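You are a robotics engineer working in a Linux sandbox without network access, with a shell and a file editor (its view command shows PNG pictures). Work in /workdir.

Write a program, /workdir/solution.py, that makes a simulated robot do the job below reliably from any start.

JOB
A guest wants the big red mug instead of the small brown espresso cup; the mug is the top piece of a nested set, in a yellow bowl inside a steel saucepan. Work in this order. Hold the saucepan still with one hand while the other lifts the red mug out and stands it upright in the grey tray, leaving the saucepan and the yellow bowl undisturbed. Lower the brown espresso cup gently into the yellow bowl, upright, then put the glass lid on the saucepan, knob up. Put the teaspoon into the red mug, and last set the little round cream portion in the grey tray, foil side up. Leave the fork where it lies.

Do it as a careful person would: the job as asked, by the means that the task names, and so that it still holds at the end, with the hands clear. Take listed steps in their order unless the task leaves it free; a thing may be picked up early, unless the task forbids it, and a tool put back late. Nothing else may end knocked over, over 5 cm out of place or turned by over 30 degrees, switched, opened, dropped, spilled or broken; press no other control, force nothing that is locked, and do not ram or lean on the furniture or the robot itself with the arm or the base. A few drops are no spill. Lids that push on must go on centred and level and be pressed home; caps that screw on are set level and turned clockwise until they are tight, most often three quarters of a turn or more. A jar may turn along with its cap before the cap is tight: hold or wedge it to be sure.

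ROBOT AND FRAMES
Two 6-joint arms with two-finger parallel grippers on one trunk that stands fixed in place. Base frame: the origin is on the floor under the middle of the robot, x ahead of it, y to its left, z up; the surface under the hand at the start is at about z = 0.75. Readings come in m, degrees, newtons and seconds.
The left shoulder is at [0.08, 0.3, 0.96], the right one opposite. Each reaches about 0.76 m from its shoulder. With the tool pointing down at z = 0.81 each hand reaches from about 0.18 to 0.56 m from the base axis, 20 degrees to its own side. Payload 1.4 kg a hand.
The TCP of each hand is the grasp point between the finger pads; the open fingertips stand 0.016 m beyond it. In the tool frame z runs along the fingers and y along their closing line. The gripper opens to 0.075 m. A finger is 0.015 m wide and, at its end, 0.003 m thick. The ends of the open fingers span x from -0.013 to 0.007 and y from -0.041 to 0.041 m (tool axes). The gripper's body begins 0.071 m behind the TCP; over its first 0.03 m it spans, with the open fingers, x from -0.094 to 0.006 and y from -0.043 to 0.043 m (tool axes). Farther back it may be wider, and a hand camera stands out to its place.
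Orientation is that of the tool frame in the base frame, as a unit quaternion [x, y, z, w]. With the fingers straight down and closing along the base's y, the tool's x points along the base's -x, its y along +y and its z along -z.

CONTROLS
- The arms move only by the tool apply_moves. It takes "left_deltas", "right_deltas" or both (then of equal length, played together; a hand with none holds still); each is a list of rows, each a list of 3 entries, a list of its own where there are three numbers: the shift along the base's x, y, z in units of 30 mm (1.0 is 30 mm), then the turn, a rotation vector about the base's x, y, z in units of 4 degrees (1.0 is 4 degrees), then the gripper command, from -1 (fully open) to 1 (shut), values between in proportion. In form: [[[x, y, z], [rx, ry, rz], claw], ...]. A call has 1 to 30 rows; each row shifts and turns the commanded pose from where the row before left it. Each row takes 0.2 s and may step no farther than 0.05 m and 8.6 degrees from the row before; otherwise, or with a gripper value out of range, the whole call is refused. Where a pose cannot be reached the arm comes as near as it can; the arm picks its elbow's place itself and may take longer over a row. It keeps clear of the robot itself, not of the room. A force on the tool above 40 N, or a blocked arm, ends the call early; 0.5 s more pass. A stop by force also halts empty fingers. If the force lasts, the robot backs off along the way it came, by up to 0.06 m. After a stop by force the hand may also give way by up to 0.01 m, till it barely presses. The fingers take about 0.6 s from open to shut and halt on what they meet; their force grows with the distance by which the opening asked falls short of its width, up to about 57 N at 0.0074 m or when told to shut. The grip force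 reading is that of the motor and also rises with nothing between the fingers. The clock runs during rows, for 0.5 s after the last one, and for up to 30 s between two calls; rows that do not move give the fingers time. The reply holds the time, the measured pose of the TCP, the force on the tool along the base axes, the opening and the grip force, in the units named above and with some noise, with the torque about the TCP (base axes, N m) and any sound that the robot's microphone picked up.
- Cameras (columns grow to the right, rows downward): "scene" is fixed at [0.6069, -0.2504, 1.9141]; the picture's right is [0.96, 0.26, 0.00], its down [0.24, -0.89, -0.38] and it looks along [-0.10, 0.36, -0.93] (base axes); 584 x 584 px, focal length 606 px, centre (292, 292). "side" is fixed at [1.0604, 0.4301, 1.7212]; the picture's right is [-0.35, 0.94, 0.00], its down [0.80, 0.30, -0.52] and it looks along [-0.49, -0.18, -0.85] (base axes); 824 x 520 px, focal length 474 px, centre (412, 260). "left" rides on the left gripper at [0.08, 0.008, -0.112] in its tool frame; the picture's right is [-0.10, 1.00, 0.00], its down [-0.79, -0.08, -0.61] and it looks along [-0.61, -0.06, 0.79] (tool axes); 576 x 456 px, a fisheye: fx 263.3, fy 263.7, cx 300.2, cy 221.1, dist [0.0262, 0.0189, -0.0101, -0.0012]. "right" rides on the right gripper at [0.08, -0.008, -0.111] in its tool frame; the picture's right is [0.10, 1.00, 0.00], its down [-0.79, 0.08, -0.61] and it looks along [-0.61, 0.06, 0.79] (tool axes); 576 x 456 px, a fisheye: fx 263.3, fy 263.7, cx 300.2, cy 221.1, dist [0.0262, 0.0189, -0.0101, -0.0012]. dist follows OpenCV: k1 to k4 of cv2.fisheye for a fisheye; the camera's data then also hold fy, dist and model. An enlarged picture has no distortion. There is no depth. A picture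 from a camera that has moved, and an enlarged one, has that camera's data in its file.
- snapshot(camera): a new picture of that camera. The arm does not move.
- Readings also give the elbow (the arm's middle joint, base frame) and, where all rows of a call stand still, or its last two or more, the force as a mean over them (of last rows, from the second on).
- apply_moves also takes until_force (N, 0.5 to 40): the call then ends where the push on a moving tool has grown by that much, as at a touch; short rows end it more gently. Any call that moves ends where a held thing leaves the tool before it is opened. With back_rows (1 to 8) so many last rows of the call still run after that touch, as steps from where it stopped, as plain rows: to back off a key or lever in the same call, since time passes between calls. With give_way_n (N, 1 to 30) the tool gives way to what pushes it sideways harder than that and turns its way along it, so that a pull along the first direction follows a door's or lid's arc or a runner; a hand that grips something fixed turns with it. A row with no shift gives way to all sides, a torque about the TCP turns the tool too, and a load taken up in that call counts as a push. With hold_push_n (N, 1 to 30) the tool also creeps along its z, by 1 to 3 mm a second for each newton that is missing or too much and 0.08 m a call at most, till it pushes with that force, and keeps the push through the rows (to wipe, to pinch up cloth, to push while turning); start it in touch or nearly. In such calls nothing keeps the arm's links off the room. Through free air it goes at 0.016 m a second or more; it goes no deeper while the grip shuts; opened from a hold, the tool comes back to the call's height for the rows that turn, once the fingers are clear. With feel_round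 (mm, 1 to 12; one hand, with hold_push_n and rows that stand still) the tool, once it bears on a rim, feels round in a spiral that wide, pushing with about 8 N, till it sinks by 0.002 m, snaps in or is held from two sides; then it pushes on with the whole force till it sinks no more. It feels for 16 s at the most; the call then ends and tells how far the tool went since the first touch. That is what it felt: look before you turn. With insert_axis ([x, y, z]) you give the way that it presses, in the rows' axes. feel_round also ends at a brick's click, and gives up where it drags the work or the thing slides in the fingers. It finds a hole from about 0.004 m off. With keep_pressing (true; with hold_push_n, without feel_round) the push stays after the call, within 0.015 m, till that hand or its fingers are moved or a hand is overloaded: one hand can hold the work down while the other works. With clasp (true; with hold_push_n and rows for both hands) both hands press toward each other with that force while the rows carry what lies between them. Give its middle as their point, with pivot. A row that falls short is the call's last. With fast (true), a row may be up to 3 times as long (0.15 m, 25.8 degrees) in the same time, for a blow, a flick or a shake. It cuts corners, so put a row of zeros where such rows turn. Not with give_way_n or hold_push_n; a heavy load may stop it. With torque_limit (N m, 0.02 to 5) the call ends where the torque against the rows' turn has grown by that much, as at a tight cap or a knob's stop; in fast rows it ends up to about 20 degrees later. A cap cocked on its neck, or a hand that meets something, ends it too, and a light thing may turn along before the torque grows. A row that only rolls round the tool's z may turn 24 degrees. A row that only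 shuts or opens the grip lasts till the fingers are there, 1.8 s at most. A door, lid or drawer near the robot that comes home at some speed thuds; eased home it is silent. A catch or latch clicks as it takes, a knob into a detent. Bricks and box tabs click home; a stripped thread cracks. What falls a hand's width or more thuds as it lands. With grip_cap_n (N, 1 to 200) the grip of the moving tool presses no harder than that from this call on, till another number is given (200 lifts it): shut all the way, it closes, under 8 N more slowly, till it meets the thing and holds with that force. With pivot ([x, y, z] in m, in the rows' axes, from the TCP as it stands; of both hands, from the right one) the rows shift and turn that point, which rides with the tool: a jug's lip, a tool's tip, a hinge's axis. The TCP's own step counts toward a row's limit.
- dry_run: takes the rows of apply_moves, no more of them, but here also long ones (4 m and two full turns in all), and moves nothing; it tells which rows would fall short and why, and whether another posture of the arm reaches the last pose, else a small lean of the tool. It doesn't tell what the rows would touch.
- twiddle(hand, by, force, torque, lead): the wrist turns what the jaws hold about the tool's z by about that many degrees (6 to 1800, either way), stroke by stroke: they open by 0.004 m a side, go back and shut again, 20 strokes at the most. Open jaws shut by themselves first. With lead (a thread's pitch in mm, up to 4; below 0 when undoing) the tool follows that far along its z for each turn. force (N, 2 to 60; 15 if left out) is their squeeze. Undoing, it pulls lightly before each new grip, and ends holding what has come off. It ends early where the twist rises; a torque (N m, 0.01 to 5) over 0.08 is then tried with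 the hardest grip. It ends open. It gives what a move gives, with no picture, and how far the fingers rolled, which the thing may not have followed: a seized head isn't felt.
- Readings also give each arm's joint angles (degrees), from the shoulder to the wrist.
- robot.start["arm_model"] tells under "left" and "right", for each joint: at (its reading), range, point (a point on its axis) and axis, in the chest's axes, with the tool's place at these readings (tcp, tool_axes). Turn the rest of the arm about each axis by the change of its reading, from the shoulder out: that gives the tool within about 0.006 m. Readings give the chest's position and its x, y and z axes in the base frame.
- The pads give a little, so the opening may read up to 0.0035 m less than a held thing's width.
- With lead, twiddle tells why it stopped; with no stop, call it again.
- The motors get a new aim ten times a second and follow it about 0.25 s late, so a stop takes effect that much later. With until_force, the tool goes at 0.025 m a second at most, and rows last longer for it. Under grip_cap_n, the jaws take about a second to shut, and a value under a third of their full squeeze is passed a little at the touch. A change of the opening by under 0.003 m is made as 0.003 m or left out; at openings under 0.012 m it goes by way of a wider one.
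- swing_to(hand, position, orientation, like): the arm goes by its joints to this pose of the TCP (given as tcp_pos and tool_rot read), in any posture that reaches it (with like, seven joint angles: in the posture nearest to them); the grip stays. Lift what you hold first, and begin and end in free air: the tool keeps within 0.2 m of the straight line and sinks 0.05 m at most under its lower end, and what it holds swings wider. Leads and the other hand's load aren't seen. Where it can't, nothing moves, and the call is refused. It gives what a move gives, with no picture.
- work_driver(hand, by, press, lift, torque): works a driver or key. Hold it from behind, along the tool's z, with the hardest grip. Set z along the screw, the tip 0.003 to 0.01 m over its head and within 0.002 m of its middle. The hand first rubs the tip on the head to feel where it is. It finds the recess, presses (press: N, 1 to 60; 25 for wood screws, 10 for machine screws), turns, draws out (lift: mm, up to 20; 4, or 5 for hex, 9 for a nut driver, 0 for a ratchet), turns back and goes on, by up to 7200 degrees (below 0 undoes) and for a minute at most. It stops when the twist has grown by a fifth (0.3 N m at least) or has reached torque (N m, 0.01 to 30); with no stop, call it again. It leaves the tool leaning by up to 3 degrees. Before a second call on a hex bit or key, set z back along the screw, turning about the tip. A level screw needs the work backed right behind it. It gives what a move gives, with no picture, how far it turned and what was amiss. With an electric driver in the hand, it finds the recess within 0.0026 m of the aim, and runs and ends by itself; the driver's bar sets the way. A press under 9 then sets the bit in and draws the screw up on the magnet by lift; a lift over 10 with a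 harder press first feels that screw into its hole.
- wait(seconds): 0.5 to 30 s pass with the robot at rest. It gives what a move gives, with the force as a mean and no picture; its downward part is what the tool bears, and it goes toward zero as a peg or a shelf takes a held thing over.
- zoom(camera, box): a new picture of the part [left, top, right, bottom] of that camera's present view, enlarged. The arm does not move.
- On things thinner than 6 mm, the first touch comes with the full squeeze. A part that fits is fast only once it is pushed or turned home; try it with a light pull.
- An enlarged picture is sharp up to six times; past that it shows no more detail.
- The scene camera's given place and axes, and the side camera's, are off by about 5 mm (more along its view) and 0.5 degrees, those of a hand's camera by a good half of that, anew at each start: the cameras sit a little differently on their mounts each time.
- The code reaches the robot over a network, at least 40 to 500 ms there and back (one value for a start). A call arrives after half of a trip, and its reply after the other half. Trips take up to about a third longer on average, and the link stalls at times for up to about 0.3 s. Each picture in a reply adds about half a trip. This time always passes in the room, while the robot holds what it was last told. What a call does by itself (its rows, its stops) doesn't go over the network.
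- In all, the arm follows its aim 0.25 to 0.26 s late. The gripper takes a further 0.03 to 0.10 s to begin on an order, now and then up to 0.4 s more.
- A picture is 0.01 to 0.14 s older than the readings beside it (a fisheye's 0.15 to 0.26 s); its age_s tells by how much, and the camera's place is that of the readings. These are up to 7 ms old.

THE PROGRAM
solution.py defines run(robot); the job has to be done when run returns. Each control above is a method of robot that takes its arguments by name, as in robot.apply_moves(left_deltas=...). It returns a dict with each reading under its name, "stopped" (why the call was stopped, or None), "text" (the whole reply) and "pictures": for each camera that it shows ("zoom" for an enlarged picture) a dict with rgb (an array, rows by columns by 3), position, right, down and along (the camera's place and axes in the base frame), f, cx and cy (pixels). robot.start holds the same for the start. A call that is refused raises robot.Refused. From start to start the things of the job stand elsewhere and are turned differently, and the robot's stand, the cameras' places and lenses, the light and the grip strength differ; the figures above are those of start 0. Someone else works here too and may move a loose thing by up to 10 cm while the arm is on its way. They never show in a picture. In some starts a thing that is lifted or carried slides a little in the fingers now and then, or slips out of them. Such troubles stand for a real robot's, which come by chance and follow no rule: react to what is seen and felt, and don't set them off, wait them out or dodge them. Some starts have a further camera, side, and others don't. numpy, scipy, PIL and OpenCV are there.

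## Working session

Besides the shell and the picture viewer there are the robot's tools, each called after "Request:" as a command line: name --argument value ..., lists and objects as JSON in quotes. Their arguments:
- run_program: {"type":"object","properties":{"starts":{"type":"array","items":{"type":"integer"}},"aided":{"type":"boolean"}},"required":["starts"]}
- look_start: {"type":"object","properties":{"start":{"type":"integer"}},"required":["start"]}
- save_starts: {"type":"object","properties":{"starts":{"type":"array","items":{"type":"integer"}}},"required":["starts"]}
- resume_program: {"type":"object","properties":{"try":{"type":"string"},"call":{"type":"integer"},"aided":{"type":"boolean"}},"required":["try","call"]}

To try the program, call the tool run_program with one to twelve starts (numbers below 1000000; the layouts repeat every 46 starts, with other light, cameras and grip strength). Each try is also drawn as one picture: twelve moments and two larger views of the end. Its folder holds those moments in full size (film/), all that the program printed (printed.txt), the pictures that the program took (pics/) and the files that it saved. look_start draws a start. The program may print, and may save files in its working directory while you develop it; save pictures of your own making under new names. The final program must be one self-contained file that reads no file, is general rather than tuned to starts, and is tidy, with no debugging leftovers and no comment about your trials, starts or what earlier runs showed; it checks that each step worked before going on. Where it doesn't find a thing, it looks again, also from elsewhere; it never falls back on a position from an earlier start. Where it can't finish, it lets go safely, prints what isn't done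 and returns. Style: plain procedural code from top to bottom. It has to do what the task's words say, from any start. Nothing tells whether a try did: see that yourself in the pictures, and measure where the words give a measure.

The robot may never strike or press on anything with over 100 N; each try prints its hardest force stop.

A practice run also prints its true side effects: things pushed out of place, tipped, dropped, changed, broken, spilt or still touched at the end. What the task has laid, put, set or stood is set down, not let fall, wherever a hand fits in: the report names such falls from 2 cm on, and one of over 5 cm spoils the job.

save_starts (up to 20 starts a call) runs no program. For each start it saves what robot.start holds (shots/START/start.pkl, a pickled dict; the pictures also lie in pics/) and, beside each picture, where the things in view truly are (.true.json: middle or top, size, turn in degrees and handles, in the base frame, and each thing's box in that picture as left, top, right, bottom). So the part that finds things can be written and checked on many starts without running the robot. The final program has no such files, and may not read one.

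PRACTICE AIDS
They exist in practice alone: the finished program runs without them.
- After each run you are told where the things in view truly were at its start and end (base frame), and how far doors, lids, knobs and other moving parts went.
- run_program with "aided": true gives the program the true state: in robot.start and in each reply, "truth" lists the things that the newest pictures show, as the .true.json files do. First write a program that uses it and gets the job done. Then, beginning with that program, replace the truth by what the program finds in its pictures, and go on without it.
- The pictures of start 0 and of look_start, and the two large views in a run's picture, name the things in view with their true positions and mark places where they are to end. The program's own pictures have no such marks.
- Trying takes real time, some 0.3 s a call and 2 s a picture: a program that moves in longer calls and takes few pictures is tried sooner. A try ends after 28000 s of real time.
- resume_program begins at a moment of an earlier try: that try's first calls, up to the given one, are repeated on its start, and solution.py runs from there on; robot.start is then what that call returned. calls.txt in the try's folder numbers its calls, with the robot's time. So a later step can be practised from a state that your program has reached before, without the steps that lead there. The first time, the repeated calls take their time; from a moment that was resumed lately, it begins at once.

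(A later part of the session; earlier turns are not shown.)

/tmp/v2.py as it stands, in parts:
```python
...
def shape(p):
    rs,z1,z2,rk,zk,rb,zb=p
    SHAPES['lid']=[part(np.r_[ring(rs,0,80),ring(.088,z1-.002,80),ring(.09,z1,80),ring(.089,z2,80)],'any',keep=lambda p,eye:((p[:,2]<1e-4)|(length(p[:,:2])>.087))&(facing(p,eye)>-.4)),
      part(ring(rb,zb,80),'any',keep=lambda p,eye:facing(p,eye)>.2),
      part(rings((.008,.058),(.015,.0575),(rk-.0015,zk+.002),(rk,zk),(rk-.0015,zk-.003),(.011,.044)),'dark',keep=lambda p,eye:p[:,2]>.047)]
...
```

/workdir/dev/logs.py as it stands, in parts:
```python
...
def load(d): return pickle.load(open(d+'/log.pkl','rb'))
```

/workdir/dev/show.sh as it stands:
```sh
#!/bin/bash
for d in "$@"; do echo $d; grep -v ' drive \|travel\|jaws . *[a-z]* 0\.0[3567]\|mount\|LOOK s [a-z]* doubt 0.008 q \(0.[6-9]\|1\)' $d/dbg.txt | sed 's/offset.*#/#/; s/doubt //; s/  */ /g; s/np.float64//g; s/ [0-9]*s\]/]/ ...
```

```bash
cd /workdir; cat dev/p4_plan.py dev/p5_grips.py
```

```text
# ---------------------------------------------------------------- planning
# Each thing's frame has its origin under its axis and its x along its handle.
# For keeping clear, a thing is a few upright walls: from, to, radius of the ring, half thickness, height.

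TRAY_CORNERS = [(.098, .108), (-.098, .108), (-.098, -.108), (.098, -.108)]
WALLS = {
    'pan': [((0, 0), (0, 0), .086, .004, .093), ((.09, 0), (.245, 0), 0, .012, .097)],
    'mug': [((0, 0), (0, 0), .037, .003, .095), ((.045, 0), (.07, 0), 0, .008, .085)],
    'cup': [((0, 0), (0, 0), .029, .002, .06), ((.035, 0), (.052, 0), 0, .005, .055)],
    'lid': [((0, 0), (0, 0), 0, .021, .058), ((0, 0), (0, 0), 0, .09, .012), ((0, 0), (0, 0), 0, .05, .026)],
    'cream': [((0, 0), (0, 0), 0, .021, .019)],
    'spoon': [((-.06, 0), (.055, 0), 0, .012, .009)],
    'tray': [(TRAY_CORNERS[k - 1], TRAY_CORNERS[k], 0, .005, .028) for k in range(4)],
}

OUTLINE = {
    'mug': np.r_[ring(.039, 0, 8), [(.078, 0, .035), (.06, 0, .02)]],
    'cup': np.r_[ring(.024, 0, 8), ring(.031, .035, 8), [(.057, 0, .035)]],
    'lid': ring(.09, 0, 16),
    'cream': ring(.02, 0, 8),
    'spoon': np.array([(.064, 0, .007), (.04, .013, .005), (.04, -.013, .005), (0, 0, .005)]),
}


JAWS = {'pan': .05, 'mug': .03, 'cup': OPEN, 'lid': OPEN, 'spoon': .03, 'cream': .06}    # opening before the grip
DESCENT = {'mug': (.075, .04), 'cup': (.125, .08, .035), 'lid': (.06, .035), 'spoon': (.125, .08, .04),
           'cream': (.08, .04)}    # heights over the goal at which to look


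def hand_balls(width):
    """Centres (tool frame) and radii of balls that fill the hand, the fingertips first."""
    y = width / 2
    finger = [(-.003, y + .002, .011, .004), (-.002, y + .005, -.012, .006), (-.024, y + .005, -.012, .006),
              (-.002, y + .012, -.04, .01), (-.05, y + .012, -.04, .01),
              (-.004, y + .018, -.064, .013), (-.082, y + .018, -.064, .013),
              (-.017, .021, -.09, .026), (-.07, .021, -.09, .026)]
    rest = [(-.044, 0, -.135, .035), (-.044, 0, -.18, .042), (.04, 0, -.115, .01), (.08, 0, -.112, .018)]
    balls = np.array([(x, side * y, z, r) for x, y, z, r in finger for side in (1, -1)] + rest)
    return balls[:, :3], balls[:, 3]


def room(points, radii, skip=()):
    """Least distance of each set of balls from the platform and the things (skip names things or single walls)."""
    x, y, z = np.moveaxis(points, -1, 0)
    apart = [(np.maximum(x - .175, np.abs(y) - .425), z - .89)]
    for name, T in THING.items():
        for k, (a, b, radius, thick, height) in enumerate(WALLS.get(name, [])):
            if name in skip or (name, k) in skip:
                continue
            a, b = apply(T, np.array([(*a, height), (*b, height)]))
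            dx, dy = b[:2] - a[:2]
            along = np.clip(((x - a[0]) * dx + (y - a[1]) * dy) / (dx * dx + dy * dy + 1e-12), 0, 1)
            across = np.abs(np.hypot(x - a[0] - along * dx, y - a[1] - along * dy) - radius) - thick
            apart.append((across, z - max(a[2], b[2])))
    distance = np.min([np.where((across > 0) & (above > 0), np.hypot(across, above), np.maximum(across, above))
                       for across, above in apart], 0)
    return (distance - radii).min(-1)


def hand_room(hand, tools, width, skip=()):
    """Least distance of hand and forearm from the things, the table and the other hand."""
    centres, radii = hand_balls(width)
    arm = arm_points(hand, inverse(hand, tools)[0])
    points = np.concatenate([apply(tools, centres), arm[..., 2:3, :], arm[..., 1:3, :].mean(-2, keepdims=True)], -2)
    radii = np.r_[radii, .04, .04]
    other = 'left' if hand == 'right' else 'right'
    least = np.minimum(room(points, radii, skip), (points[..., 6:, 2] - radii[6:]).min(-1) - TABLE)
    if HAND[other]['holds']:
        centres, sizes = hand_balls(opening(other))
        arm = arm_points(other, inverse(other, tool(other))[0])
        centres = np.r_[apply(tool(other), centres), arm[1:], [arm[1:3].mean(0)]]
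        between = length(points[..., None, :] - centres) - np.r_[sizes, [.07] * 4] - radii[:, None]
        least = np.minimum(least, between.min((-1, -2)) - .015)
    return least


def merit(hand, tools, width, skip=(), lift=.05):
    """Up to 1 for tool poses with a straight wrist, far from obstacles and joint limits; -9 for useless ones."""
    q, spare = inverse(hand, as_read(hand, tools))
    spare = np.minimum(spare, inverse(hand, as_read(hand, shift(z=lift) @ tools))[1])
    usable = spare > 0
    space = np.zeros(spare.shape)
    space[usable] = hand_room(hand, tools[usable], width, skip)
    value = np.minimum(np.tanh(np.abs(space) / .015), np.tanh(np.abs(spare) / .15))
    return np.where(usable & (space > 0), value - .3 * q[..., 4] ** 2 - .06 * q[..., 5] ** 2, -9.)


def pick_merit(hand, name, grips, width):
    skip = (name, int(name == 'pan')) if width else name
    return merit(hand, THING[name] @ grips, width, [skip], .035)


def place_merit(hand, name, tools):
    return merit(hand, tools, JAWS[name], [name], DESCENT[name][0])


def shortlist(hand, name, goals, goal_cost):
    """The grips that suit the pick best, each with its cost up to the best goal that it allows."""
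    grips, grip_cost = GRIPS[name]
    good = np.argsort(grip_cost - pick_merit(hand, name, grips, JAWS[name]))[:150]
    places = place_merit(hand, name, goals[:, None] @ grips[good]) - goal_cost[:, None]
    return grips[good], grip_cost[good] - places.max(0)


def choose(name, goals, goal_cost, hands=SIDE):
    """The merit of the best way to bring a thing to one of its goals, the hand for it, its grips and their costs."""
    options = []
    for hand in hands:
        grips, cost = shortlist(hand, name, goals, goal_cost)
        options.append(((pick_merit(hand, name, grips, JAWS[name]) - cost).max(), hand, grips, cost))
    dbg('choose', name, [(o[1], round(o[0], 2)) for o in options])  # DBG
    return max(options, key=lambda option: option[0])


def crossing(hand, start, end, upright):
    """Path between two raised poses along which the joints turn evenly and a held thing stays upright."""
    q0, q1 = np.clip(inverse(hand, as_read(hand, np.array([start, end])))[0], LOWEST, HIGHEST)
    sweep = length(gap(start, end)[:3]) + .1 * abs(q1[0] - q0[0])
    part = eased(sweep, .8 * np.abs(q1 - q0).max(), .02 if upright is not None else .03)
    path = corrected(hand, forward(hand, q0 + np.outer(part, q1 - q0)))
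    path[:, 2, 3] = start[2, 3] + part * (end[2, 3] - start[2, 3])
    if upright is not None:
        thing = path @ np.linalg.inv(upright)
        path = nudge(path, gap(thing, levelled(thing)) * (np.minimum(4 * part * (1 - part) * 3, 1))[:, None])
    return path


def clearance(hand, tools):
    """Least distance of the arm and of what it holds from everything else."""
    name = HAND[hand]['holds']
    space = np.minimum(hand_room(hand, tools, opening(hand), [name]), tools[..., 2, 3] - TABLE - .03)
    if name:
        points = apply(tools @ np.linalg.inv(HAND[hand]['grip']), OUTLINE[name])
        space = np.min([space, room(points, 0, [name]), points[..., 2].min(-1) - TABLE], 0)
    return space


def lookout(hand, hover, name):
    """The pose nearest to hover from which the hand's camera sees a thing."""
    dip, back, up = combos(np.radians(np.arange(0, 61, 10)), np.arange(0, .16, .03), [0, .03, .06])
    x, y = (hover[:2, 3] - arm_base(hand)[:2]) / length(hover[:2, 3] - arm_base(hand)[:2])
    poses = nudge(hover, np.c_[-back * x, -back * y, up, -dip * y, dip * x, 0 * up])
    value = 4 * in_sight(hand, poses, name) - .6 * dip - 3 * (back + up)
    value += np.minimum(50 * clearance(hand, poses), 2) + np.minimum(20 * inverse(hand, as_read(hand, poses))[1], 1)
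    return poses[value.argmax()]


def travel(hand, target, within=.004, margin=.045):
    """Go up as far as needed, across and down to a pose."""
    h = HAND[hand]
    name, start = h['holds'], tool(hand)
    for height in np.arange(min(start[2, 3], target[2, 3]), 1.08, .015):
        high = [shift(z=max(0., height - T[2, 3])) @ T for T in (start, target)]
        across = crossing(hand, *high, h['grip'] if name and name != 'spoon' else None)
        fine = np.concatenate([across, nudge(across[:-1], gap(across[:-1], across[1:]) / 2), high[:1]])
        space = clearance(hand, fine).min()
        if space > margin:
            break
    dbg('travel', hand, 'height %.3f space %.3f' % (height, space))  # DBG
    up = line(start, high[0], .02)[:None if high[0][2, 3] > start[2, 3] else 0]
    drive(hand, np.concatenate([up, across]))
    if high[1][2, 3] > target[2, 3]:
        drive(hand, line(high[1], target, .02))
    settle(hand, target, within)


def park(hand):
    """Swing the arm out to its side, clear of the table and of the fixed cameras' view."""
    place = shift(*(arm_base(hand) + [.03, .36 * SIDE[hand], .02])) @ pointing(85 * SIDE[hand], 30)
    if length(gap(tool(hand), place)[:3]) > .05:
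        travel(hand, place, within=.03)


def backed(T, back, up):
    """A tool pose drawn back along the fingers and raised."""
    return shift(z=up) @ T @ shift(z=-back)


# ---------------------------------------------------------------- grips and goals
# A grip is a tool pose in the thing's frame, a goal a pose of the thing. Each comes with a cost.

def pan_grips():
    """Across the handle's end, leaning back to leave room for the other arm."""
    along, pitch = combos([.225, .21, .195], np.arange(-10, 41, 5))
    return shift(along, 0, .087) @ pointing(180, pitch), (40 - pitch) / 100 + (.225 - along) * 5


def mug_grips():
    """Pinches of the wall, away from the handle."""
    around, side, pitch = combos(np.arange(40, 321, 10), [90, -90], np.arange(30, 73, 3))
    grips = spin('z', around) @ shift(.037, 0, .084) @ pointing(side, pitch)
    return grips, ((pitch - 25) / 45) ** 2 + .2 * (np.abs(around - 180) > 120)


def cup_grips():
    """Across the body, with the handle clear of the jaws."""
    askew, flip, pitch = combos(np.arange(-50, 51, 10), [0, 180], np.arange(5, 51, 5))
    return shift(z=.046) @ pointing(askew + flip, pitch), np.abs(pitch - 20) / 100 + (askew / 90) ** 2


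def lid_grips():
    towards, pitch, short = combos(np.arange(0, 360, 5), np.arange(30, 71, 2), [0, .004, .008])
    return shift(z=.052) @ pointing(towards, pitch) @ shift(.003, 0, -short), np.abs(pitch - 40) / 200 + 40 * short


def spoon_grips():
    """Near the handle's end, with the fingertips on the table."""
    towards, pitch = combos([0, 180], np.arange(-45, 46, 5))
    return shift(-.048, 0, 0) @ pointing(towards, pitch) @ shift(.003, 0, -.016), np.abs(pitch) / 100


def cream_grips():
    towards, pitch = combos(np.arange(0, 360, 10), np.arange(-50, 51, 5))
    return shift(z=.003) @ pointing(towards, pitch) @ shift(.003, 0, -.016), np.abs(pitch - 10) / 100


GRIPS = dict(pan=pan_grips(), mug=mug_grips(), cup=cup_grips(), lid=lid_grips(), spoon=spoon_grips(), cream=cream_grips())


def band_touches(hand):
    """Poses with the shut fingertips on the near side of the lid's steel band, in the lid's frame."""
    inward = np.linalg.inv(THING['lid']) @ [*arm_base(hand), 1]
    near = np.degrees(np.arctan2(inward[1], inward[0]))
    pitch, roll = combos(np.arange(20, 71, 3), np.arange(-60, 61, 15))
    touches = spin('z', near) @ shift(.085, 0, .014) @ pointing(180, pitch) @ spin('z', roll) @ shift(z=-.016)
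    return touches, pitch / 100 + np.abs(roll) / 200


def free_spots(name, spots, margin):
    space = room(apply(spots, OUTLINE[name]), 0, [name])
    return spots[space > min(margin, space.max() - 1e-6)], np.exp(-space[space > min(margin, space.max() - 1e-6)] / .015)


def table_spots(name):
    x, y, yaw = combos(np.arange(.32, .6, .05), np.arange(-.3, .51, .08), np.arange(0, 360, 20))
    spots = shift(x, y, TABLE) @ spin('z', yaw)
    return free_spots(name, spots[(apart(spots, THING['tray']) > .16) & (apart(spots, THING['pan']) > .1)], .04)


def tray_spots(name, inset):
    x, y, yaw = combos(np.linspace(-1, 1, 5), np.linspace(-1, 1, 5), np.arange(0, 360, 15))
    return free_spots(name, THING['tray'] @ shift(x * (.098 - inset), y * (.108 - inset), .003) @ spin('z', yaw), .012)


def goals_of(name):
    yaws = spin('z', np.arange(0, 360, 10))
    if name == 'mug':    # rather within easy reach of the hand that will bring the spoon
        spots, cost = tray_spots('mug', .065)
        nearer = arm_base('left' if THING['spoon'][1, 3] > 0 else 'right')
        return spots, cost + 5 * np.maximum(0, length(spots[:, :2, 3] - nearer[:2]) - .55)
    if name == 'cup':    # off the middle, to leave room for its handle
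        return THING['pan'] @ yaws @ shift(-.003, 0, NESTED['cup']), np.zeros(len(yaws))
    if name == 'lid':
        return THING['pan'] @ yaws @ shift(z=NESTED['lid']), np.zeros(len(yaws))
    if name == 'cream':
        return tray_spots('cream', .04)
    towards, lean, roll = combos(np.arange(0, 360, 15), [0, 10, 20], np.arange(0, 360, 30))
    axis = THING['mug'] @ shift(z=.052) @ spin('z', towards) @ spin('y', 90 + lean)
    return axis @ shift(-.018, 0, 0) @ spin('x', roll) @ shift(z=-.005), (20 - lean) / 200


def spoon_stops(hand):
    """Places on the table from which the spoon can be taken so that it goes into the mug bowl first."""
    spots, cost = table_spots('spoon')
    grips, grip_cost = shortlist(hand, 'spoon', *goals_of('spoon'))
    onward = merit(hand, spots[:, None] @ grips, JAWS['spoon'], ['spoon']) - grip_cost
    return spots, cost - onward.max(1) + apart(spots, THING['spoon'])
```

```bash
cd /workdir; cat dev/p6_job.py
```

```text
# ---------------------------------------------------------------- taking and setting down

SQUEEZE = {'pan': 25, 'mug': 200, 'cup': 25, 'lid': 200, 'spoon': 200, 'cream': 6}    # N; 200 is the full grip
HELD = {'pan': (.012, .032), 'mug': (.002, .014), 'cup': (.052, .068), 'lid': (.03, .045), 'spoon': (.004, .018),
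        'cream': (.025, .045)}    # opening while the thing is held
WEIGHT = {'mug': 3., 'cup': 1., 'lid': 3., 'spoon': .2, 'cream': .1}


def holding(hand, name):
    return HELD[name][0] < opening(hand) < HELD[name][1]


def best_grip(hand, name, grips, cost, width):
    value = pick_merit(hand, name, grips, width) - cost
    dbg('grip', hand, name, 'value %.2f' % value.max(), np.degrees(inverse(hand, as_read(hand, THING[name] @ grips[value.argmax()]))[0]).round())  # DBG
    if value.max() < -5:
        raise Trouble('the %s hand has no way to the %s' % (hand, name))
    return THING[name] @ grips[value.argmax()]


def reach_for(hand, name, grips, cost, width):
    """Bring the fingers, opened to width, to the best of the grips, looking again at each stage of the way."""
    first = best_grip(hand, name, grips, cost, width)
    set_jaws(hand, OPEN)
    travel(hand, backed(first, .07, .045))
    picture = glance(hand)
    if HAND[hand]['gauged'] < .75:
        gauge_mount(hand, picture)
    locate(hand, picture, name, .014)
    set_jaws(hand, width)
    change = length(gap(first, THING[name] @ grips)[:, 3:])
    target = best_grip(hand, name, grips, cost + .4 * change + 9 * (change > .7), width)
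    if length(gap(first, target)[3:]) > .1:
        glide(hand, backed(target, .06, .03))
        locate(hand, glance(hand), name, .007)
    for back, up in ((.035, .025), (.012, .014), (0, 0)):
        glide(hand, backed(target, back, up), .008)
        if locate(hand, glance(hand), name, .004) > .012:
            raise Trouble('the %s has moved' % name)
    settle(hand, target, .0015)


def take(hand, name, grips, cost):
    reach_for(hand, name, grips, cost, JAWS[name])
    set_jaws(hand, 0, SQUEEZE[name])
    if not holding(hand, name):
        raise Trouble('the %s is not between the fingers' % name)
    HAND[hand].update(holds=name, grip=np.linalg.inv(THING[name]) @ tool(hand))


def lift(hand):
    """Take up the weight, go straight up, and then level the thing on the way out."""
    name, start = HAND[hand]['holds'], tool(hand)
    drive(hand, line(start, shift(z=.012) @ start, .004), load=WEIGHT[name])
    drive(hand, line(tool(hand), shift(z=.04) @ start, .006))
    if name == 'mug':
        upright = gap(THING[name], levelled(THING[name]))
        inward = arm_base(hand)[:2] - start[:2, 3]
        glide(hand, nudge(start, np.r_[.025 * inward, .1, upright[3:]]), .008, .005)
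    if not holding(hand, name):
        raise Trouble('the %s has slipped out' % name)
    check_hold(hand, glance(hand), .004)


def touch_down(hand, target):
    """Lower what the hand holds, then let the arm bear less and less of it until it sinks no more."""
    drive(hand, line(tool(hand), target, .004), free=False)
    q = inverse(hand, as_read(hand, target))[0]
    unit = sag(hand, q, 1.) / (forward(hand, q) - forward(hand, q + sag(hand, q, 1.)))[2, 3]
    for depth in np.arange(.004, .04, .004):
        aim = corrected(hand, forward(hand, q + unit * depth))
        drive(hand, aim[None], free=False)
        if tool(hand)[2, 3] - aim[2, 3] > .005 + .0012 * HAND[hand]['load']:
            dbg('touched', 'early %.1f' % ((tool(hand) - target)[2, 3] * 1e3))  # DBG
            return
    raise Trouble('nothing is under the %s' % HAND[hand]['holds'])


def let_go(hand):
    h = HAND[hand]
    name = h['holds']
    if name != 'pan':
        THING[name] = carried(hand)
        h.update(way=np.zeros(6), bias=np.zeros(6), load=0.)
        drive(hand, tool(hand)[None], free=False)
    set_jaws(hand, JAWS[name])
    h.update(holds=None, grip=None)
    drive(hand, line(tool(hand), backed(tool(hand), .012, .014), .005))
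    drive(hand, line(tool(hand), backed(tool(hand), .03, .04), .012))


def seat_lid(hand, goal):
    """Set the lid down, and lift and shift it until the scene camera shows it centred."""
    h = HAND[hand]
    for _ in range(4):
        bias = h['bias'].copy()
        touch_down(hand, goal @ h['grip'])
        h['offset'][2] += goal[2, 3] + .002 - carried(hand)[2, 3]
        from_above(hand, .003)
        dbg('lid off', np.round(gap(goal, carried(hand))[:3] * 1e3, 1))  # DBG
        dbg_true('lid', 'pan')  # DBG
        if apart(goal, carried(hand)) < .003:
            return
        h['bias'] = bias
        glide(hand, shift(z=.02) @ goal @ h['grip'], .005, .0015)
    touch_down(hand, goal @ h['grip'])


def put(hand, goals, cost, mark):
    """Carry what the hand holds to the best of the goals and set it down, guided by the sight of mark."""
    h = HAND[hand]
    name = h['holds']
    value = place_merit(hand, name, goals @ h['grip']) - cost
    goal = goals[value.argmax()]
    dbg('put', name, 'value %.2f' % value.max(), goal[:3, 3], np.degrees(inverse(hand, goal @ h['grip'])[0]).round())  # DBG
    if value.max() < -5:
        raise Trouble('no place for the %s is within reach' % name)
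    for stage, height in enumerate(DESCENT[name] if mark else [.05]):
        hover = shift(z=height) @ goal @ h['grip']
        if stage:
            glide(hand, hover, .008)
        else:
            travel(hand, lookout(hand, hover, mark) if mark == 'mug' else hover)
        picture = glance(hand)
        check_hold(hand, picture, .003)
        if mark and (not stage or in_sight(hand, tool(hand), mark) > .25):
            locate(hand, picture, mark, .005 if stage else .014)
        if mark == 'mug' and not stage:
            travel(hand, shift(z=height) @ goal @ h['grip'], margin=.02)
    if name in ('mug', 'lid'):
        from_above(hand, .006)
    glide(hand, shift(z=.02 if name == 'lid' else .012) @ goal @ h['grip'], .006, .0015)
    if mark == 'mug':
        drive(hand, line(tool(hand), goal @ h['grip'], .004), free=False)
    elif mark and name == 'lid':
        seat_lid(hand, goal)
    else:
        touch_down(hand, goal @ h['grip'])
    let_go(hand)


def draw_lid_near(hand):
    """Press the fingertips on the lid's band and slide the lid toward the arm."""
    inward = (arm_base(hand) - THING['lid'][:3, 3]) * [1, 1, 0]
    slide = shift(*.04 * inward / length(inward))
    reach_for(hand, 'lid', *band_touches(hand), 0.)
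    start = tool(hand)
    drive(hand, np.array([start] * 5), free=False, load=-6.)
    drive(hand, line(start, slide @ start, .005), free=False)
    drive(hand, np.array([tool(hand)] * 4), free=False, load=0.)
    THING['lid'] = slide @ THING['lid']
    drive(hand, line(tool(hand), backed(tool(hand), .02, .04), .008))


# ---------------------------------------------------------------- the job

STEPS = {'mug': 'stand the red mug in the tray', 'cup': 'lower the espresso cup into the yellow bowl',
         'lid': 'put the lid on the saucepan', 'spoon': 'put the teaspoon into the mug',
         'cream': 'set the cream portion in the tray'}
MARKS = {'mug': 'tray', 'cup': 'pan', 'lid': 'pan', 'spoon': 'mug', 'cream': 'tray'}


def holder(name):
    return next((hand for hand in SIDE if HAND[hand]['holds'] == name), None)


def survey():
    """Take the arms out of the way and find everything that can be seen."""
    for hand in SIDE:
        if HAND[hand]['holds'] != 'pan':
            park(hand)
    for name in TOPS:
        if not holder(name) and not hidden(name):
            find(name)


def in_place(name):
    if name not in THING or holder(name):
        return False
    if name == 'lid':
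        return apart(THING['lid'], THING['pan']) < .0045 and tilt(THING['lid']) < 2.5
    if name == 'spoon':
        return spoon_in_mug()
    return in_pan(name) if name == 'cup' else in_tray(THING[name], .02)


def work_on(name):
    """Do the step for one thing, or what has to come before it."""
    goals, mark, hand = goals_of(name), MARKS[name], holder(name)
    if not hand:
        hands = list(SIDE)
        if name == 'mug':
            hands.sort(key=lambda hand: length(arm_base(hand) - THING['tray'][:3, 3]))
            if in_pan('mug') and not holder('pan'):
                take(hands[1], 'pan', *GRIPS['pan'])
        value, hand, grips, cost = choose(name, *goals, [hand for hand in hands if not HAND[hand]['holds']])
        if name == 'lid' and value < .5 and not in_pan('lid'):
            return draw_lid_near(min(hands, key=lambda hand: length(arm_base(hand) - THING['lid'][:3, 3])))
        if name == 'spoon' and value < .5:
            hand = min(hands, key=lambda hand: length(arm_base(hand) - THING['spoon'][:3, 3]))
            goals, mark = spoon_stops(hand), None
            value, hand, grips, cost = choose(name, *goals, [hand])
        take(hand, name, grips, cost)
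        lift(hand)
    put(hand, *goals, mark)
    if holder('pan'):
        let_go(holder('pan'))


def recover(hand):
    """After trouble: open fingers that have lost their hold, get up and away, and forget the last corrections."""
    h = HAND[hand]
    call('wait', seconds=.5)
    if h['holds'] and not holding(hand, h['holds']):
        h.update(holds=None, grip=None)
    if h['holds'] == 'pan':
        return
    h['load'] = WEIGHT.get(h['holds'], 0.)
    if not h['holds'] and h['claw'] > .9:
        set_jaws(hand, min(OPEN, opening(hand) + .025))
    if clearance(hand, tool(hand)[None])[0] < .04:
        drive(hand, line(tool(hand), backed(tool(hand), .02, .04), .008), free=False)
    h.update(offset=np.zeros(3), twist=np.eye(4))


def attempt(action, *arguments):
    """Whether an action went through without trouble."""
    try:
        action(*arguments)
    except (Trouble, ROBOT.Refused) as trouble:
        print('Trouble:', trouble)
        dbg('TROUBLE', trouble)  # DBG
        return False
    return True


def run(robot):
    global ROBOT
    ROBOT = robot
    NOW.update(robot.start)
    for hand in SIDE:
        wake(hand)
        gauge_mount(hand, robot.start['pictures'][hand])
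    tries = dict.fromkeys(STEPS, 0)
    try:  # DBG
      for _ in range(24):  # DBG
        fine = attempt(survey)
        dbg_true(*TOPS)  # DBG
        to_do = [name for name in STEPS if not in_place(name)]
        if (fine and not to_do) or (to_do and tries[to_do[0]] == 4):
            break
        if to_do:
            tries[to_do[0]] += 1
            dbg('=====', to_do[0])  # DBG
        if not (fine and attempt(work_on, to_do[0])):
            for hand in SIDE:
                attempt(recover, hand)
    finally:  # DBG
        dbg_end()  # DBG
    for name in STEPS:
        if not in_place(name):
            print('Not done:', STEPS[name])
```

```bash
cd /workdir; ls runs | tail -8; ls runs/020*; cat dev/env.py dev/data.py dev/pick.py; cat /tmp/b5.py; nproc; free -g
```

```text
019_start488
019_start492
019_start493
019_start496
019_start499
019_start503
020_start1
020_start2
runs/020_start1:
calls.txt
dbg.txt
film
film.png
fits.jpg
log.pkl
pics
printed.txt
solution.py

runs/020_start2:
calls.txt
dbg.txt
film
film.png
fits.jpg
log.pkl
pics
printed.txt
solution.py
import sys,time,glob,json,pickle
sys.path.insert(0,'/workdir/dev')
import os
exec(''.join(open('/workdir/dev/'+f).read() for f in('p1_base.py','dbg.py','p2_move.py','p3_see.py','p3b_find.py','p4_plan.py','p5_grips.py') if os.path.exists('/workdir/dev/'+f)))
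def dbg(*a): pass
from logs import load
def sheet(ims,out,cols):
    while len(ims)%cols: ims.append(0*ims[0])
    cv2.imwrite(out,np.vstack([np.hstack(ims[i:i+cols]) for i in range(0,len(ims),cols)]))
def restore(e):
    NOW.update(e['NOW']);HAND.clear();HAND.update(e['HAND']);THING.clear();THING.update(e['THING'])
def mosaic(d):
    H,W=d['scene']['rgb'].shape[:2]
    p=dict(d['scene']); k=W/(W//3)
    big=cv2.resize(np.asarray(p['rgb']),None,fx=k,fy=k,interpolation=cv2.INTER_CUBIC)
    for box,t in d['tiles']:
        x,y=int(round(box[0]*k)),int(round(box[1]*k)); t=np.asarray(t['rgb'])
        h,w=big[y:y+H,x:x+W].shape[:2]; big[y:y+h,x:x+w]=t[:h,:w]
    p.update(rgb=big,f=p['f']*k,cx=p['cx']*k,cy=p['cy']*k)
    return p
DATA=sorted(glob.glob('/workdir/runs/01[89]_*/data.pkl'))
class Fake:
    def __init__(s,d):
        s.d=d; s.start=dict(d['NOW0'],pictures=d['start']); s.big=mosaic(d); s.n=0
    def snapshot(s,camera): s.n+=1; return dict(pictures={camera:s.d[camera]},text='',stopped=None)
    def zoom(s,camera,box):
        s.n+=1
        p=dict(s.d[camera]); src=s.big if camera=='scene' else p; k0=src['f']/p['f']; k=584/(box[2]-box[0])
        M=np.array([[k/k0,0,-box[0]*k+.5*k/k0-.5],[0,k/k0,-box[1]*k+.5*k/k0-.5]])
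        p.update(rgb=cv2.warpAffine(np.asarray(src['rgb']),M,(584,584),flags=cv2.INTER_CUBIC),f=p['f']*k,cx=(p['cx']-box[0])*k,cy=(p['cy']-box[1])*k)
        return dict(pictures={'zoom':p},text='',stopped=None)
def use(f):
    global ROBOT
    d=pickle.load(open(f,'rb')); ROBOT=Fake(d); NOW.update(d['NOW']); HAND.update(d['HAND']); THING.clear(); _TRUTH.clear(); _TRUTH.update(d['truth']); _LOG.clear(); _IMS.clear()
    return d
import sys,cv2,numpy as np
im=cv2.imread(sys.argv[1]+'/fits.jpg'); ks=[int(a) for a in sys.argv[2:]]
ims=[im[k//6*260:k//6*260+260,k%6*260:k%6*260+260] for k in ks]
c=min(len(ims),5)
while len(ims)%c: ims.append(0*ims[0])
cv2.imwrite('/tmp/pick.jpg',np.vstack([np.hstack(ims[i:i+c]) for i in range(0,len(ims),c)]))
exec(open('/workdir/dev/env.py').read()); exec(open('/workdir/dev/data.py').read()); exec(open('/workdir/dev/p6_job.py').read())
for f in DATA[int(sys.argv[1])::2]:
    d=use(f); RISE.clear(); o=f.split('start')[1][:3]; t0=time.time()
    for n in TOPS:
        k=len(_LOG)
        try: find(n)
        except Trouble: o+=' | %s LOST'%n; continue
        qs=[e['quality'] for e in _LOG[k:] if e['kind']=='look']
        g=gap(d['truth'][n],THING[n])
        o+=' |%s %s %.0f,%.0f'%(n[:2],'/'.join('%.2f'%q for q in qs[n=='pan':]),g[0]*1e3,g[1]*1e3)
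        if n=='lid': o+=' t%.1f'%tilt(THING[n])
    o+=' rise %.0f %.0fs'%(RISE['scene']*1e3,time.time()-t0); t0=time.time()
    v,h,g,c=choose('mug',*goals_of('mug'),['right']); G,cg=goals_of('mug'); b=(pick_merit(h,'mug',g,.03)-c).argmax()
    THING['mug']=G[(place_merit(h,'mug',G@g[b])-cg).argmax()]; o+=' || %.1f'%v
    for n in('cup','lid','spoon','cream'):
        v,h,g,c=choose(n,*goals_of(n)); o+=' %s%.1f'%(h[0],v)
        if n=='cup': THING[n]=goals_of(n)[0][0]
        if n=='lid':
            if v<.5: t,ct=band_touches('left'); o+='(drag %.1f)'%(pick_merit('left','lid',t,0.)-ct).max()
            THING[n]=goals_of(n)[0][0]
        if n=='spoon' and v<.5: o+='(relay %.1f)'%choose(n,*spoon_stops('left'),['left'])[0]
    print(o.replace('0.','.'),'%.0fs'%(time.time()-t0),flush=True)
2
               total        used        free      shared  buff/cache   available
Mem:               3           0           3           0           0           3
Swap:              0           0           0
```

View /workdir/start0/pics/000_scene.png

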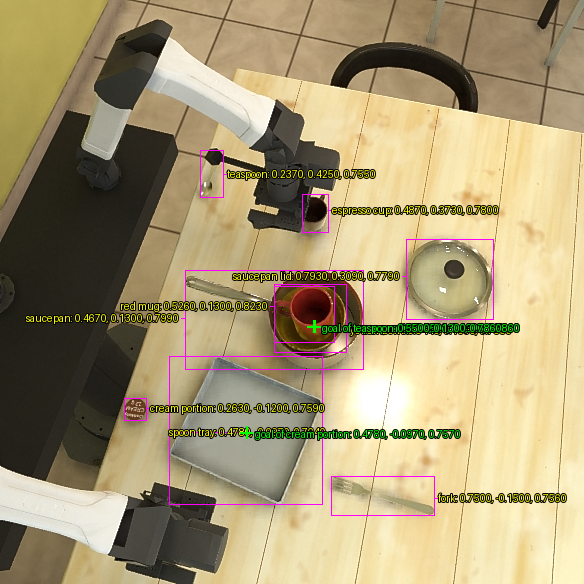

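```bash
cd /workdir; python3 - <<'E'
import glob,json,pickle,numpy as np
rows={}
for f in sorted(glob.glob('shots/*/pics/*scene.true.json'),key=lambda s:int(s.split('/')[1])):
    n=int(f.split('/')[1]); t=json.load(open(f))
    t=t if isinstance(t,list) else t.get('things',t)
    d={x['name']:x for x in t}
    g=f.replace('scene','side')
    try:
        t=json.load(open(g)); t=t if isinstance(t,list) else t.get('things',t)
        for x in t: d.setdefault(x['name'],x)
    except: pass
    rows[n%46]=d
for n,d in sorted(rows.items()):
    o='%2d'%n
    for k in('saucepan','spoon tray','espresso cup','saucepan lid','teaspoon','cream portion'):
        if k in d:
            c=d[k]['centre']; o+=' |%.2f %5.2f'%(c[0],c[1])
            if k in('saucepan','teaspoon'): o+=' %4d'%d[k]['yaw']
            if k=='saucepan lid': o+=' r%.3f'%np.hypot(c[0]-.06,c[1]-.3)
        else: o+=' |?'
    print(o)
E
```

```text
 0 |0.47  0.13  180 |0.48 -0.10 |0.49  0.37 |0.79  0.31 r0.733 |0.24  0.42  -89 |0.26 -0.12
 1 |0.52  0.18  180 |0.47 -0.16 |0.50  0.39 |0.77  0.39 r0.716 |0.30  0.36 -103 |0.47  0.05
 2 |0.52  0.13  180 |0.51 -0.22 |0.45  0.44 |0.66  0.39 r0.608 |0.31  0.44  139 |0.34 -0.06
 3 |0.47  0.13  180 |0.53 -0.12 |0.47  0.31 |0.80  0.32 r0.744 |0.24  0.35  118 |0.31 -0.09
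 4 |0.47  0.13  180 |0.45 -0.19 |0.45  0.41 |0.77  0.34 r0.711 |0.41  0.27    4 |0.24 -0.01
 5 |0.47  0.18  180 |0.49 -0.24 |0.54  0.42 |0.73  0.45 r0.687 |0.32  0.48 -158 |0.30  0.04
 6 |0.47  0.13  180 |0.46 -0.19 |0.53  0.39 |0.79  0.34 r0.726 |0.35  0.43  -23 |0.25  0.09
 7 |0.47  0.13  180 |0.40 -0.27 |0.53  0.36 |0.79  0.39 r0.735 |0.38  0.39   77 |0.32 -0.05
 8 |0.42  0.18  180 |0.46 -0.21 |0.46  0.44 |0.77  0.43 r0.719 |0.24  0.52   16 |0.38 -0.01
 9 |0.47  0.13  180 |0.43 -0.29 |0.47  0.37 |0.73  0.36 r0.671 |0.29  0.38  -82 |0.32 -0.08
10 |0.47  0.13  180 |0.43 -0.28 |0.34  0.43 |0.67  0.36 r0.609 |0.45  0.36 -117 |0.27 -0.06
11 |0.47  0.13  180 |0.52 -0.30 |0.39  0.43 |0.78  0.36 r0.726 |0.31  0.32  148 |0.26 -0.04
12 |0.42  0.18  180 |0.45 -0.17 |0.48  0.41 |0.68  0.42 r0.627 |0.23  0.47  -14 |0.37  0.02
13 |0.47  0.13  180 |0.47 -0.12 |0.41  0.41 |0.68  0.35 r0.620 |0.31  0.33  -65 |0.27 -0.05
14 |0.47  0.13  180 |0.47 -0.27 |0.56  0.43 |0.77  0.28 r0.707 |0.29  0.30  -71 |0.33 -0.07
15 |0.47  0.13  180 |0.48 -0.23 |0.46  0.36 |0.77  0.31 r0.713 |0.33  0.40  -66 |0.28 -0.10
16 |0.47  0.13  180 |0.49 -0.27 |0.57  0.29 |0.77  0.33 r0.715 |0.40  0.31 -151 |0.24  0.12
17 |0.47  0.18  180 |0.46 -0.16 |0.53  0.47 |0.71  0.42 r0.667 |0.26  0.39   -9 |0.46  0.01
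18 |0.52  0.18  180 |0.54 -0.12 |0.55  0.44 |0.74  0.41 r0.689 |0.31  0.50  -55 |0.32 -0.06
19 |0.47  0.18  180 |0.41 -0.23 |0.46  0.35 |0.68  0.42 r0.632 |0.29  0.47   21 |0.25  0.09
20 |0.37  0.23  180 |0.33 -0.15 |0.34  0.51 |0.76  0.47 r0.724 |0.21  0.59  -82 |0.34  0.06
21 |0.47  0.13  180 |0.48 -0.30 |0.54  0.42 |0.76  0.38 r0.705 |0.33  0.38 -104 |0.29 -0.10
22 |0.47  0.13  180 |0.46 -0.26 |0.40  0.39 |0.60  0.36 r0.549 |0.24  0.34  -69 |0.30  0.00
23 |0.47  0.13  180 |0.47 -0.26 |0.53  0.35 |0.80  0.33 r0.745 |0.36  0.30  -59 |0.29 -0.03
24 |0.47  0.13  180 |0.44 -0.26 |0.44  0.37 |0.67  0.36 r0.616 |0.31  0.44    7 |0.38 -0.01
25 |0.47  0.13  180 |0.46 -0.26 |0.47  0.43 |0.82  0.35 r0.760 |0.32  0.35  168 |0.41 -0.01
26 |0.52  0.13  180 |0.56 -0.15 |0.60  0.35 |0.80  0.37 r0.740 |0.38  0.45  -44 |0.40 -0.10
27 |0.47  0.18  180 |0.45 -0.21 |0.55  0.40 |0.79  0.34 r0.726 |0.44  0.37   87 |0.25 -0.06
28 |0.47  0.13  180 |0.56 -0.30 |0.56  0.33 |0.72  0.34 r0.666 |0.27  0.35  -73 |0.26  0.11
29 |0.47  0.13  180 |0.43 -0.27 |0.52  0.36 |0.78  0.35 r0.723 |0.32  0.40  -58 |0.27 -0.10
30 |0.47  0.18  180 |0.51 -0.21 |0.52  0.34 |0.75  0.41 r0.703 |0.36  0.42  169 |0.28 -0.01
31 |0.47  0.13  180 |0.46 -0.15 |0.57  0.28 |0.79  0.30 r0.727 |0.30  0.38  136 |0.30 -0.09
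32 |0.42  0.18  180 |0.41 -0.20 |0.45  0.42 |0.76  0.43 r0.713 |0.23  0.38   81 |0.38  0.02
33 |0.42  0.18  180 |0.41 -0.13 |0.44  0.43 |0.78  0.41 r0.731 |0.23  0.40   40 |0.21 -0.05
34 |0.47  0.13  180 |0.50 -0.23 |0.57  0.46 |0.79  0.35 r0.734 |0.29  0.36   94 |0.35 -0.01
35 |0.42  0.18  180 |0.45 -0.06 |0.43  0.38 |0.72  0.38 r0.661 |0.32  0.46  110 |0.27 -0.02
36 |0.47  0.13  180 |0.52 -0.24 |0.51  0.40 |0.81  0.36 r0.751 |0.27  0.48  -47 |0.26 -0.01
37 |0.47  0.13  180 |0.50 -0.23 |0.59  0.37 |0.77  0.39 r0.719 |0.34  0.43  -37 |0.31 -0.12
38 |0.47  0.13  180 |0.48 -0.23 |0.46  0.43 |0.77  0.38 r0.709 |0.27  0.34  137 |0.26 -0.01
39 |0.47  0.13  180 |0.37 -0.23 |0.49  0.35 |0.71  0.35 r0.656 |0.30  0.34   40 |0.27 -0.00
40 |0.47  0.13  180 |0.50 -0.15 |0.53  0.40 |0.80  0.38 r0.744 |0.37  0.34   37 |0.26 -0.09
41 |0.52  0.13  180 |0.53 -0.23 |0.50  0.38 |0.69  0.34 r0.636 |0.37  0.32 -124 |0.34 -0.07
42 |0.47  0.13  180 |0.44 -0.27 |0.57  0.43 |0.80  0.37 r0.743 |0.37  0.40  -50 |0.25  0.05
43 |0.47  0.13  180 |0.47 -0.23 |0.36  0.44 |0.80  0.33 r0.740 |0.42  0.33    5 |0.32 -0.09
44 |0.47  0.13  180 |0.47 -0.29 |0.47  0.33 |0.77  0.38 r0.718 |0.35  0.45  -94 |0.34 -0.08
45 |0.47  0.13  180 |0.44 -0.19 |0.55  0.33 |0.78  0.35 r0.719 |0.45  0.35  -66 |0.25  0.03
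```

```bash
cd /workdir; grep -v ' drive \|mount' runs/020_start1/dbg.txt | sed 's/offset.*#/#/; s/doubt //; s/  */ /g; s/np.float64//g' | cut -c1-140 | head -60; tail -3 runs/020_start1/calls.txt | cut -c1-200
```

```text
[0 0s] travel left height 0.886 space 0.106
[2 8s] travel right height 0.886 space 0.106
[6 15s] LOOK s pan 0.008 q 0.97 [0.4 0.3 0. ] [ 0.1 0. -0.1] #0
[7 15s] LOOK s pan 0.008 q 0.98 [ 0. -0. 0.] [-0. -0. -0.] #1
[9 15s] LOOK s mug 0.008 q 0.78 [-0.7 -0.9 0. ] [-0.3 -0.4 0. ] #2
[11 15s] LOOK s tray 0.008 q 0.98 [-1. 1.2 0. ] [-0.2 -0.2 1.5] #3
[13 15s] LOOK s lid 0.008 q 0.89 [-1.9 0.2 0. ] [-0.4 -0. 0. ] #4
[15 15s] LOOK s cup 0.008 q 0.94 [-0.4 0.5 0. ] [ 0.1 -0.1 0. ] #5
[17 15s] LOOK s cream 0.008 q 0.76 [-0.1 -0.3 0. ] [-0.2 0. 0. ] #6
[19 15s] LOOK s spoon 0.008 q 0.86 [0.7 1.1 0. ] [ 0. -0.1 1.7] #7
[19 15s] ===== mug
[19 15s] grip left pan value 0.96 [-27. 6. 126. 11. -17. -21.]
[20 29s] jaws left 0.075 0.0749 0.0
[20 29s] travel left height 0.936 space 0.067
[23 38s] LOOK l pan 0.014 q 0.75 [12. -8.2 1.6] [-1.9 1.5 -0.9] #8
[24 40s] jaws left 0.05 0.0499 0.1
[24 40s] grip left pan value 0.98 [-24. 7. 122. 14. -13. -19.]
[27 44s] LOOK l pan 0.004 q 0.70 [ 3.3 -0.5 3.1] [ 0.8 -1.3 -0.6] #9
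[29 47s] LOOK l pan 0.004 q 0.71 [-2.3 -0.6 3.9] [-0.6 -1.8 -0.2] #10
[31 49s] LOOK l pan 0.004 q 0.66 [1.2 2. 2.4] [ 0.3 -0.4 0.6] #11
[32 52s] jaws left 0 0.024 26.0
[32 52s] choose mug [('right', (0.65))]
[32 52s] grip right mug value 0.65 [41. 67. 38. 7. 12. 1.]
[33 55s] jaws right 0.075 0.0749 0.0
[33 55s] travel right height 0.950 space 0.047
[37 68s] LOOK r mug 0.014 q 0.84 [-2.4 22.8 14. ] [-4.5 -2. -0. ] #12
[38 70s] jaws right 0.03 0.0301 0.0
[38 70s] grip right mug value 0.17 [45. 71. 32. 5. 17. -4.]
[41 73s] LOOK r mug 0.007 q 0.84 [ 0.1 -0.2 -1.8] [0.3 0.1 0. ] #13
[43 75s] LOOK r mug 0.004 q 0.78 [ 0.1 -3.1 -0.2] [-1. -0.2 0. ] #14
[45 77s] LOOK r mug 0.004 q 0.75 [ 1.5 -2.1 -1.4] [ 0.1 -0.1 0. ] #15
[50 83s] LOOK r mug 0.004 q 0.41 [-1.1 -3.2 -0.4] [ 0.8 -0.1 -0. ] #16
[50 83s] TROUBLE the right hand does not see the mug where it was
[53 88s] travel right height 0.977 space 0.047
[57 102s] LOOK s mug 0.008 q 0.68 [-10.2 16.4 0. ] [ 0.1 5.8 -0. ] #17
[58 102s] LOOK s tray 0.008 q 0.97 [-0. -0. 0.] [-0.2 -0.2 0. ] #18
[59 102s] LOOK s lid 0.008 q 0.87 [0. 0. 0.] [ 0. -0. 0.] #19
[60 102s] LOOK s cup 0.008 q 0.94 [ 0. -0. 0.] [ 0. -0. 0.] #20
[61 102s] LOOK s cream 0.008 q 0.75 [ 0. -0. 0.] [-0.2 0.1 -0. ] #21
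[62 102s] LOOK s spoon 0.008 q 0.90 [-0. -0.5 0. ] [ 0. -0.1 0.3] #22
[62 102s] truth | mug [0.596 0.19 0.774] y-173 t11
[62 102s] ===== mug
[62 102s] choose mug [('right', (0.18))]
[62 102s] grip right mug value 0.18 [42. 70. 36. 3. 9. -9.]
[63 110s] jaws right 0.075 0.0742 0.0
[63 110s] travel right height 0.965 space 0.047
[67 123s] LOOK r mug 0.014 q 0.78 [-2.9 23.5 14.8] [ 2.8 -1.9 0. ] #23
[68 125s] jaws right 0.03 0.0298 0.0
[68 125s] grip right mug value 0.19 [44. 71. 31. 7. 11. -7.]
[70 127s] LOOK r mug 0.004 q 0.73 [ 1.3 -1.6 2.1] [-1.2 -0.3 -0. ] #24
[72 130s] LOOK r mug 0.004 q 0.75 [2.1 0.6 0.4] [ 0.4 -0.7 -0. ] #25
[78 136s] LOOK r mug 0.004 q 0.59 [-1. -2.1 -0.3] [ 1.1 0.2 -0. ] #26
[83 142s] jaws right 0 0.009 51.4
[87 149s] HOLD r mug 0.004 q 0.65 [ 6.2 4.5 -10.1] [-0.8 4.6 0. ] #27
[87 149s] put mug value 0.44 [ 0.456 -0.16 0.753] [ 4. 25. 135. -50. -31. -13.]
[87 149s] travel right height 0.997 space 0.060
[91 160s] HOLD r mug 0.003 q 0.73 [ 0.6 -0.2 0. ] [ 0.4 -0.9 0. ] #28
[91 160s] LOOK r tray 0.014 q 0.75 [-4.4 -9.6 -7.3] [-2.3 -0.7 1.1] #29
[95 165s] HOLD r mug 0.003 q 0.76 [1.1 1.4 1. ] [ 1. -0.8 0. ] #30
[95 165s] LOOK r tray 0.005 q 0.80 [-3.5 -2.6 1. ] [-1.6 -0.2 1.1] #31
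279 492.1 s zoom
280 492.8 s zoom
281 493.3 s zoom
```

```bash
cd /workdir; grep 'truth\|touched\|=====\|TROUBLE\|lid off' runs/020_start2/dbg.txt | cut -c1-170; python3 - <<'E'
import glob,json,collections
c=collections.Counter()
for f in glob.glob('shots/*/pics/*scene.true.json'):
    t=json.load(open(f)); t=t if isinstance(t,list) else t.get('things',t)
    for x in t: c[x['name'],x.get('tilt')]+=1
print(sorted(c.items(),key=str))
t=json.load(open(f)); print(t)
E
ls runs/020_start2/pics | tr '\n' ' '
```

```text
[19 16s] ===== mug
[74 147s] touched early 2.8
[92 180s] truth  | pan [0.599 0.129 0.75 ] y-180 t0 | mug [ 0.537 -0.2    0.754] y161 t0
[92 180s] ===== cup
[128 257s] touched early 3.2
[141 275s] truth  | cup [0.609 0.132 0.766] y-21 t9
[141 275s] ===== lid
[164 328s] TROUBLE the left hand does not see the pan where it was
[175 349s] truth  | lid [0.1   0.642 0.919] y171 t14
[175 349s] ===== lid
[180 373s] TROUBLE the left hand does not see the pan where it was
[191 394s] truth  | lid [0.098 0.644 0.916] y171 t14
[191 394s] ===== lid
[196 419s] TROUBLE the left hand does not see the pan where it was
[207 439s] truth  | lid [0.097 0.641 0.917] y171 t14
[207 439s] ===== lid
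[212 464s] TROUBLE the left hand does not see the pan where it was
[223 484s] truth  | lid [0.098 0.641 0.917] y171 t13
[(('cream portion', 0), 60), (('espresso cup', 0), 60), (('fork', 0), 60), (('red mug', 7), 60), (('saucepan lid', 0), 60), (('saucepan', 0), 60), (('spoon tray', 0), 60), (('teaspoon', 0), 59), (('teaspoon', 1), 1), (('yellow bowl', 12), 60)]
{'time_s': 0.0, 'things': [{'name': 'saucepan', 'centre': [0.467, 0.13, 0.799], 'size': [0.344, 0.178, 0.097], 'yaw': 180.0, 'tilt': 0, 'foot_top_z': [0.75, 0.847], 'handles': [[0.357, 0.13, 0.835]], 'box': [249, 241, 380, 349]}, {'name': 'red mug', 'centre': [0.526, 0.13, 0.823], 'size': [0.117, 0.078, 0.095], 'yaw': -180.0, 'tilt': 7, 'foot_top_z': [0.768, 0.877], 'handles': [[0.475, 0.13, 0.823]], 'box': [272, 258, 316, 303]}, {'name': 'spoon tray', 'centre': [0.501, -0.226, 0.764], 'size': [0.204, 0.225, 0.028], 'yaw': 83.0, 'tilt': 0, 'foot_top_z': [0.75, 0.778], 'box': [333, 146, 450, 253]}, {'name': 'yellow bowl', 'centre': [0.544, 0.13, 0.785], 'size': [0.14, 0.136, 0.061], 'yaw': -180.0, 'tilt': 12, 'foot_top_z': [0.741, 0.83], 'box': [262, 255, 321, 313]}, {'name': 'espresso cup', 'centre': [0.573, 0.456, 0.78], 'size': [0.088, 0.062, 0.06], 'yaw': -12.0, 'tilt': 0, 'foot_top_z': [0.75, 0.81], 'box': [175, 368, 206, 402]}, {'name': 'saucepan lid', 'centre': [0.792, 0.352, 0.779], 'size': [0.18, 0.18, 0.058], 'yaw': -34.0, 'tilt': 0, 'foot_top_z': [0.75, 0.808], 'handles': [[0.792, 0.352, 0.802]], 'box': [117, 261, 191, 331]}, {'name': 'teaspoon', 'centre': [0.29, 0.363, 0.755], 'size': [0.129, 0.027, 0.009], 'yaw': 94.0, 'tilt': 0, 'foot_top_z': [0.75, 0.759], 'box': [293, 410, 329, 460]}, {'name': 'cream portion', 'centre': [0.346, -0.011, 0.759], 'size': [0.042, 0.04, 0.019], 'yaw': -118.0, 'tilt': 0,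 'foot_top_z': [0.75, 0.769], 'box': [382, 287, 399, 303]}, {'name': 'fork', 'centre': [0.75, -0.15, 0.756], 'size': [0.19, 0.024, 0.012], 'yaw': -180.0, 'tilt': 0, 'foot_top_z': [0.75, 0.762], 'box': [270, 147, 328, 189]}]}
000_left.json 000_left.png 000_right.json 000_right.png 000_scene.json 000_scene.png 000_side.json 000_side.png 007_scene.json 007_scene.png 008_zoom.json 008_zoom.png 009_zoom.json 009_zoom.png 010_scene.json 010_scene.png 011_zoom.json 011_zoom.png 012_scene.json 012_scene.png 013_zoom.json 013_zoom.png 014_scene.json 014_scene.png 015_zoom.json 015_zoom.png 016_scene.json 016_scene.png 017_zoom.json 017_zoom.png 018_scene.json 018_scene.png 019_zoom.json 019_zoom.png 020_zoom.json 020_zoom.png 021_zoom.json 021_zoom.png 027_left.json 027_left.png 035_left.json 035_left.png 037_left.json 037_left.png 040_left.json 040_left.png 051_right.json 051_right.png 055_right.json 055_right.png 058_right.json 058_right.png 063_right.json 063_right.png 067_right.json 067_right.png 077_right.json 077_right.png 082_right.json 082_right.png 085_right.json 085_right.png 086_zoom.json 086_zoom.png 109_zoom.json 109_zoom.png 110_zoom.json 110_zoom.png 111_zoom.json 111_zoom.png 112_zoom.json 112_zoom.png 113_zoom.json 113_zoom.png 114_zoom.json 114_zoom.png 115_zoom.json 115_zoom.png 119_left.json 119_left.png 124_left.json 124_left.png 127_left.json 127_left.png 129_left.json 129_left.png 135_left.json 135_left.png 139_left.json 139_left.png 146_left.json 146_left.png 149_left.json 149_left.png 165_zoom.json 165_zoom.png 166_zoom.json 166_zoom.png 167_zoom.json 167_zoom.png 168_zoom.json 168_zoom.png 169_zoom.json 169_zoom.png 170_zoom.json 170_zoom.png 171_zoom.json 171_zoom.png 176_left.json 176_left.png 179_left.json 179_left.png 181_left.json 181_left.png 183_left.json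 183_left.png 192_left.json 192_left.png 197_left.json 197_left.png 204_zoom.json 204_zoom.png 205_zoom.json 205_zoom.png 206_zoom.json 206_zoom.png 207_zoom.json 207_zoom.png 208_zoom.json 208_zoom.png 209_zoom.json 209_zoom.png 215_left.json 215_left.png 222_zoom.json 222_zoom.png 223_zoom.json 223_zoom.png 224_zoom.json 224_zoom.png 225_zoom.json 225_zoom.png 226_zoom.json 226_zoom.png 227_zoom.json 227_zoom.png 233_left.json 233_left.png 240_zoom.json 240_zoom.png 241_zoom.json 241_zoom.png 242_zoom.json 242_zoom.png 243_zoom.json 243_zoom.png 244_zoom.json 244_zoom.png 245_zoom.json 245_zoom.png 251_left.json 251_left.png 257_zoom.json 257_zoom.png 258_zoom.json 258_zoom.png 259_zoom.json 259_zoom.png 261_zoom.json 261_zoom.png 262_zoom.json 262_zoom.png 263_zoom.json 263_zoom.png 
```

```bash
cd /workdir; python3 - <<'E'
import cv2,numpy as np
fs=['runs/020_start2/pics/%s.png'%n for n in('009_zoom','109_zoom','165_zoom','169_zoom','149_left','146_left')]
ims=[cv2.resize(cv2.imread(f),(480,480)) if 'zoom' in f else cv2.resize(cv2.imread(f),(480,380)) for f in fs]
ims=[np.vstack([i,np.zeros((480-i.shape[0],480,3),np.uint8)]) for i in ims]
cv2.imwrite('/tmp/a.jpg',np.vstack([np.hstack(ims[:3]),np.hstack(ims[3:])]))
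E
```

```text
(no output)
```

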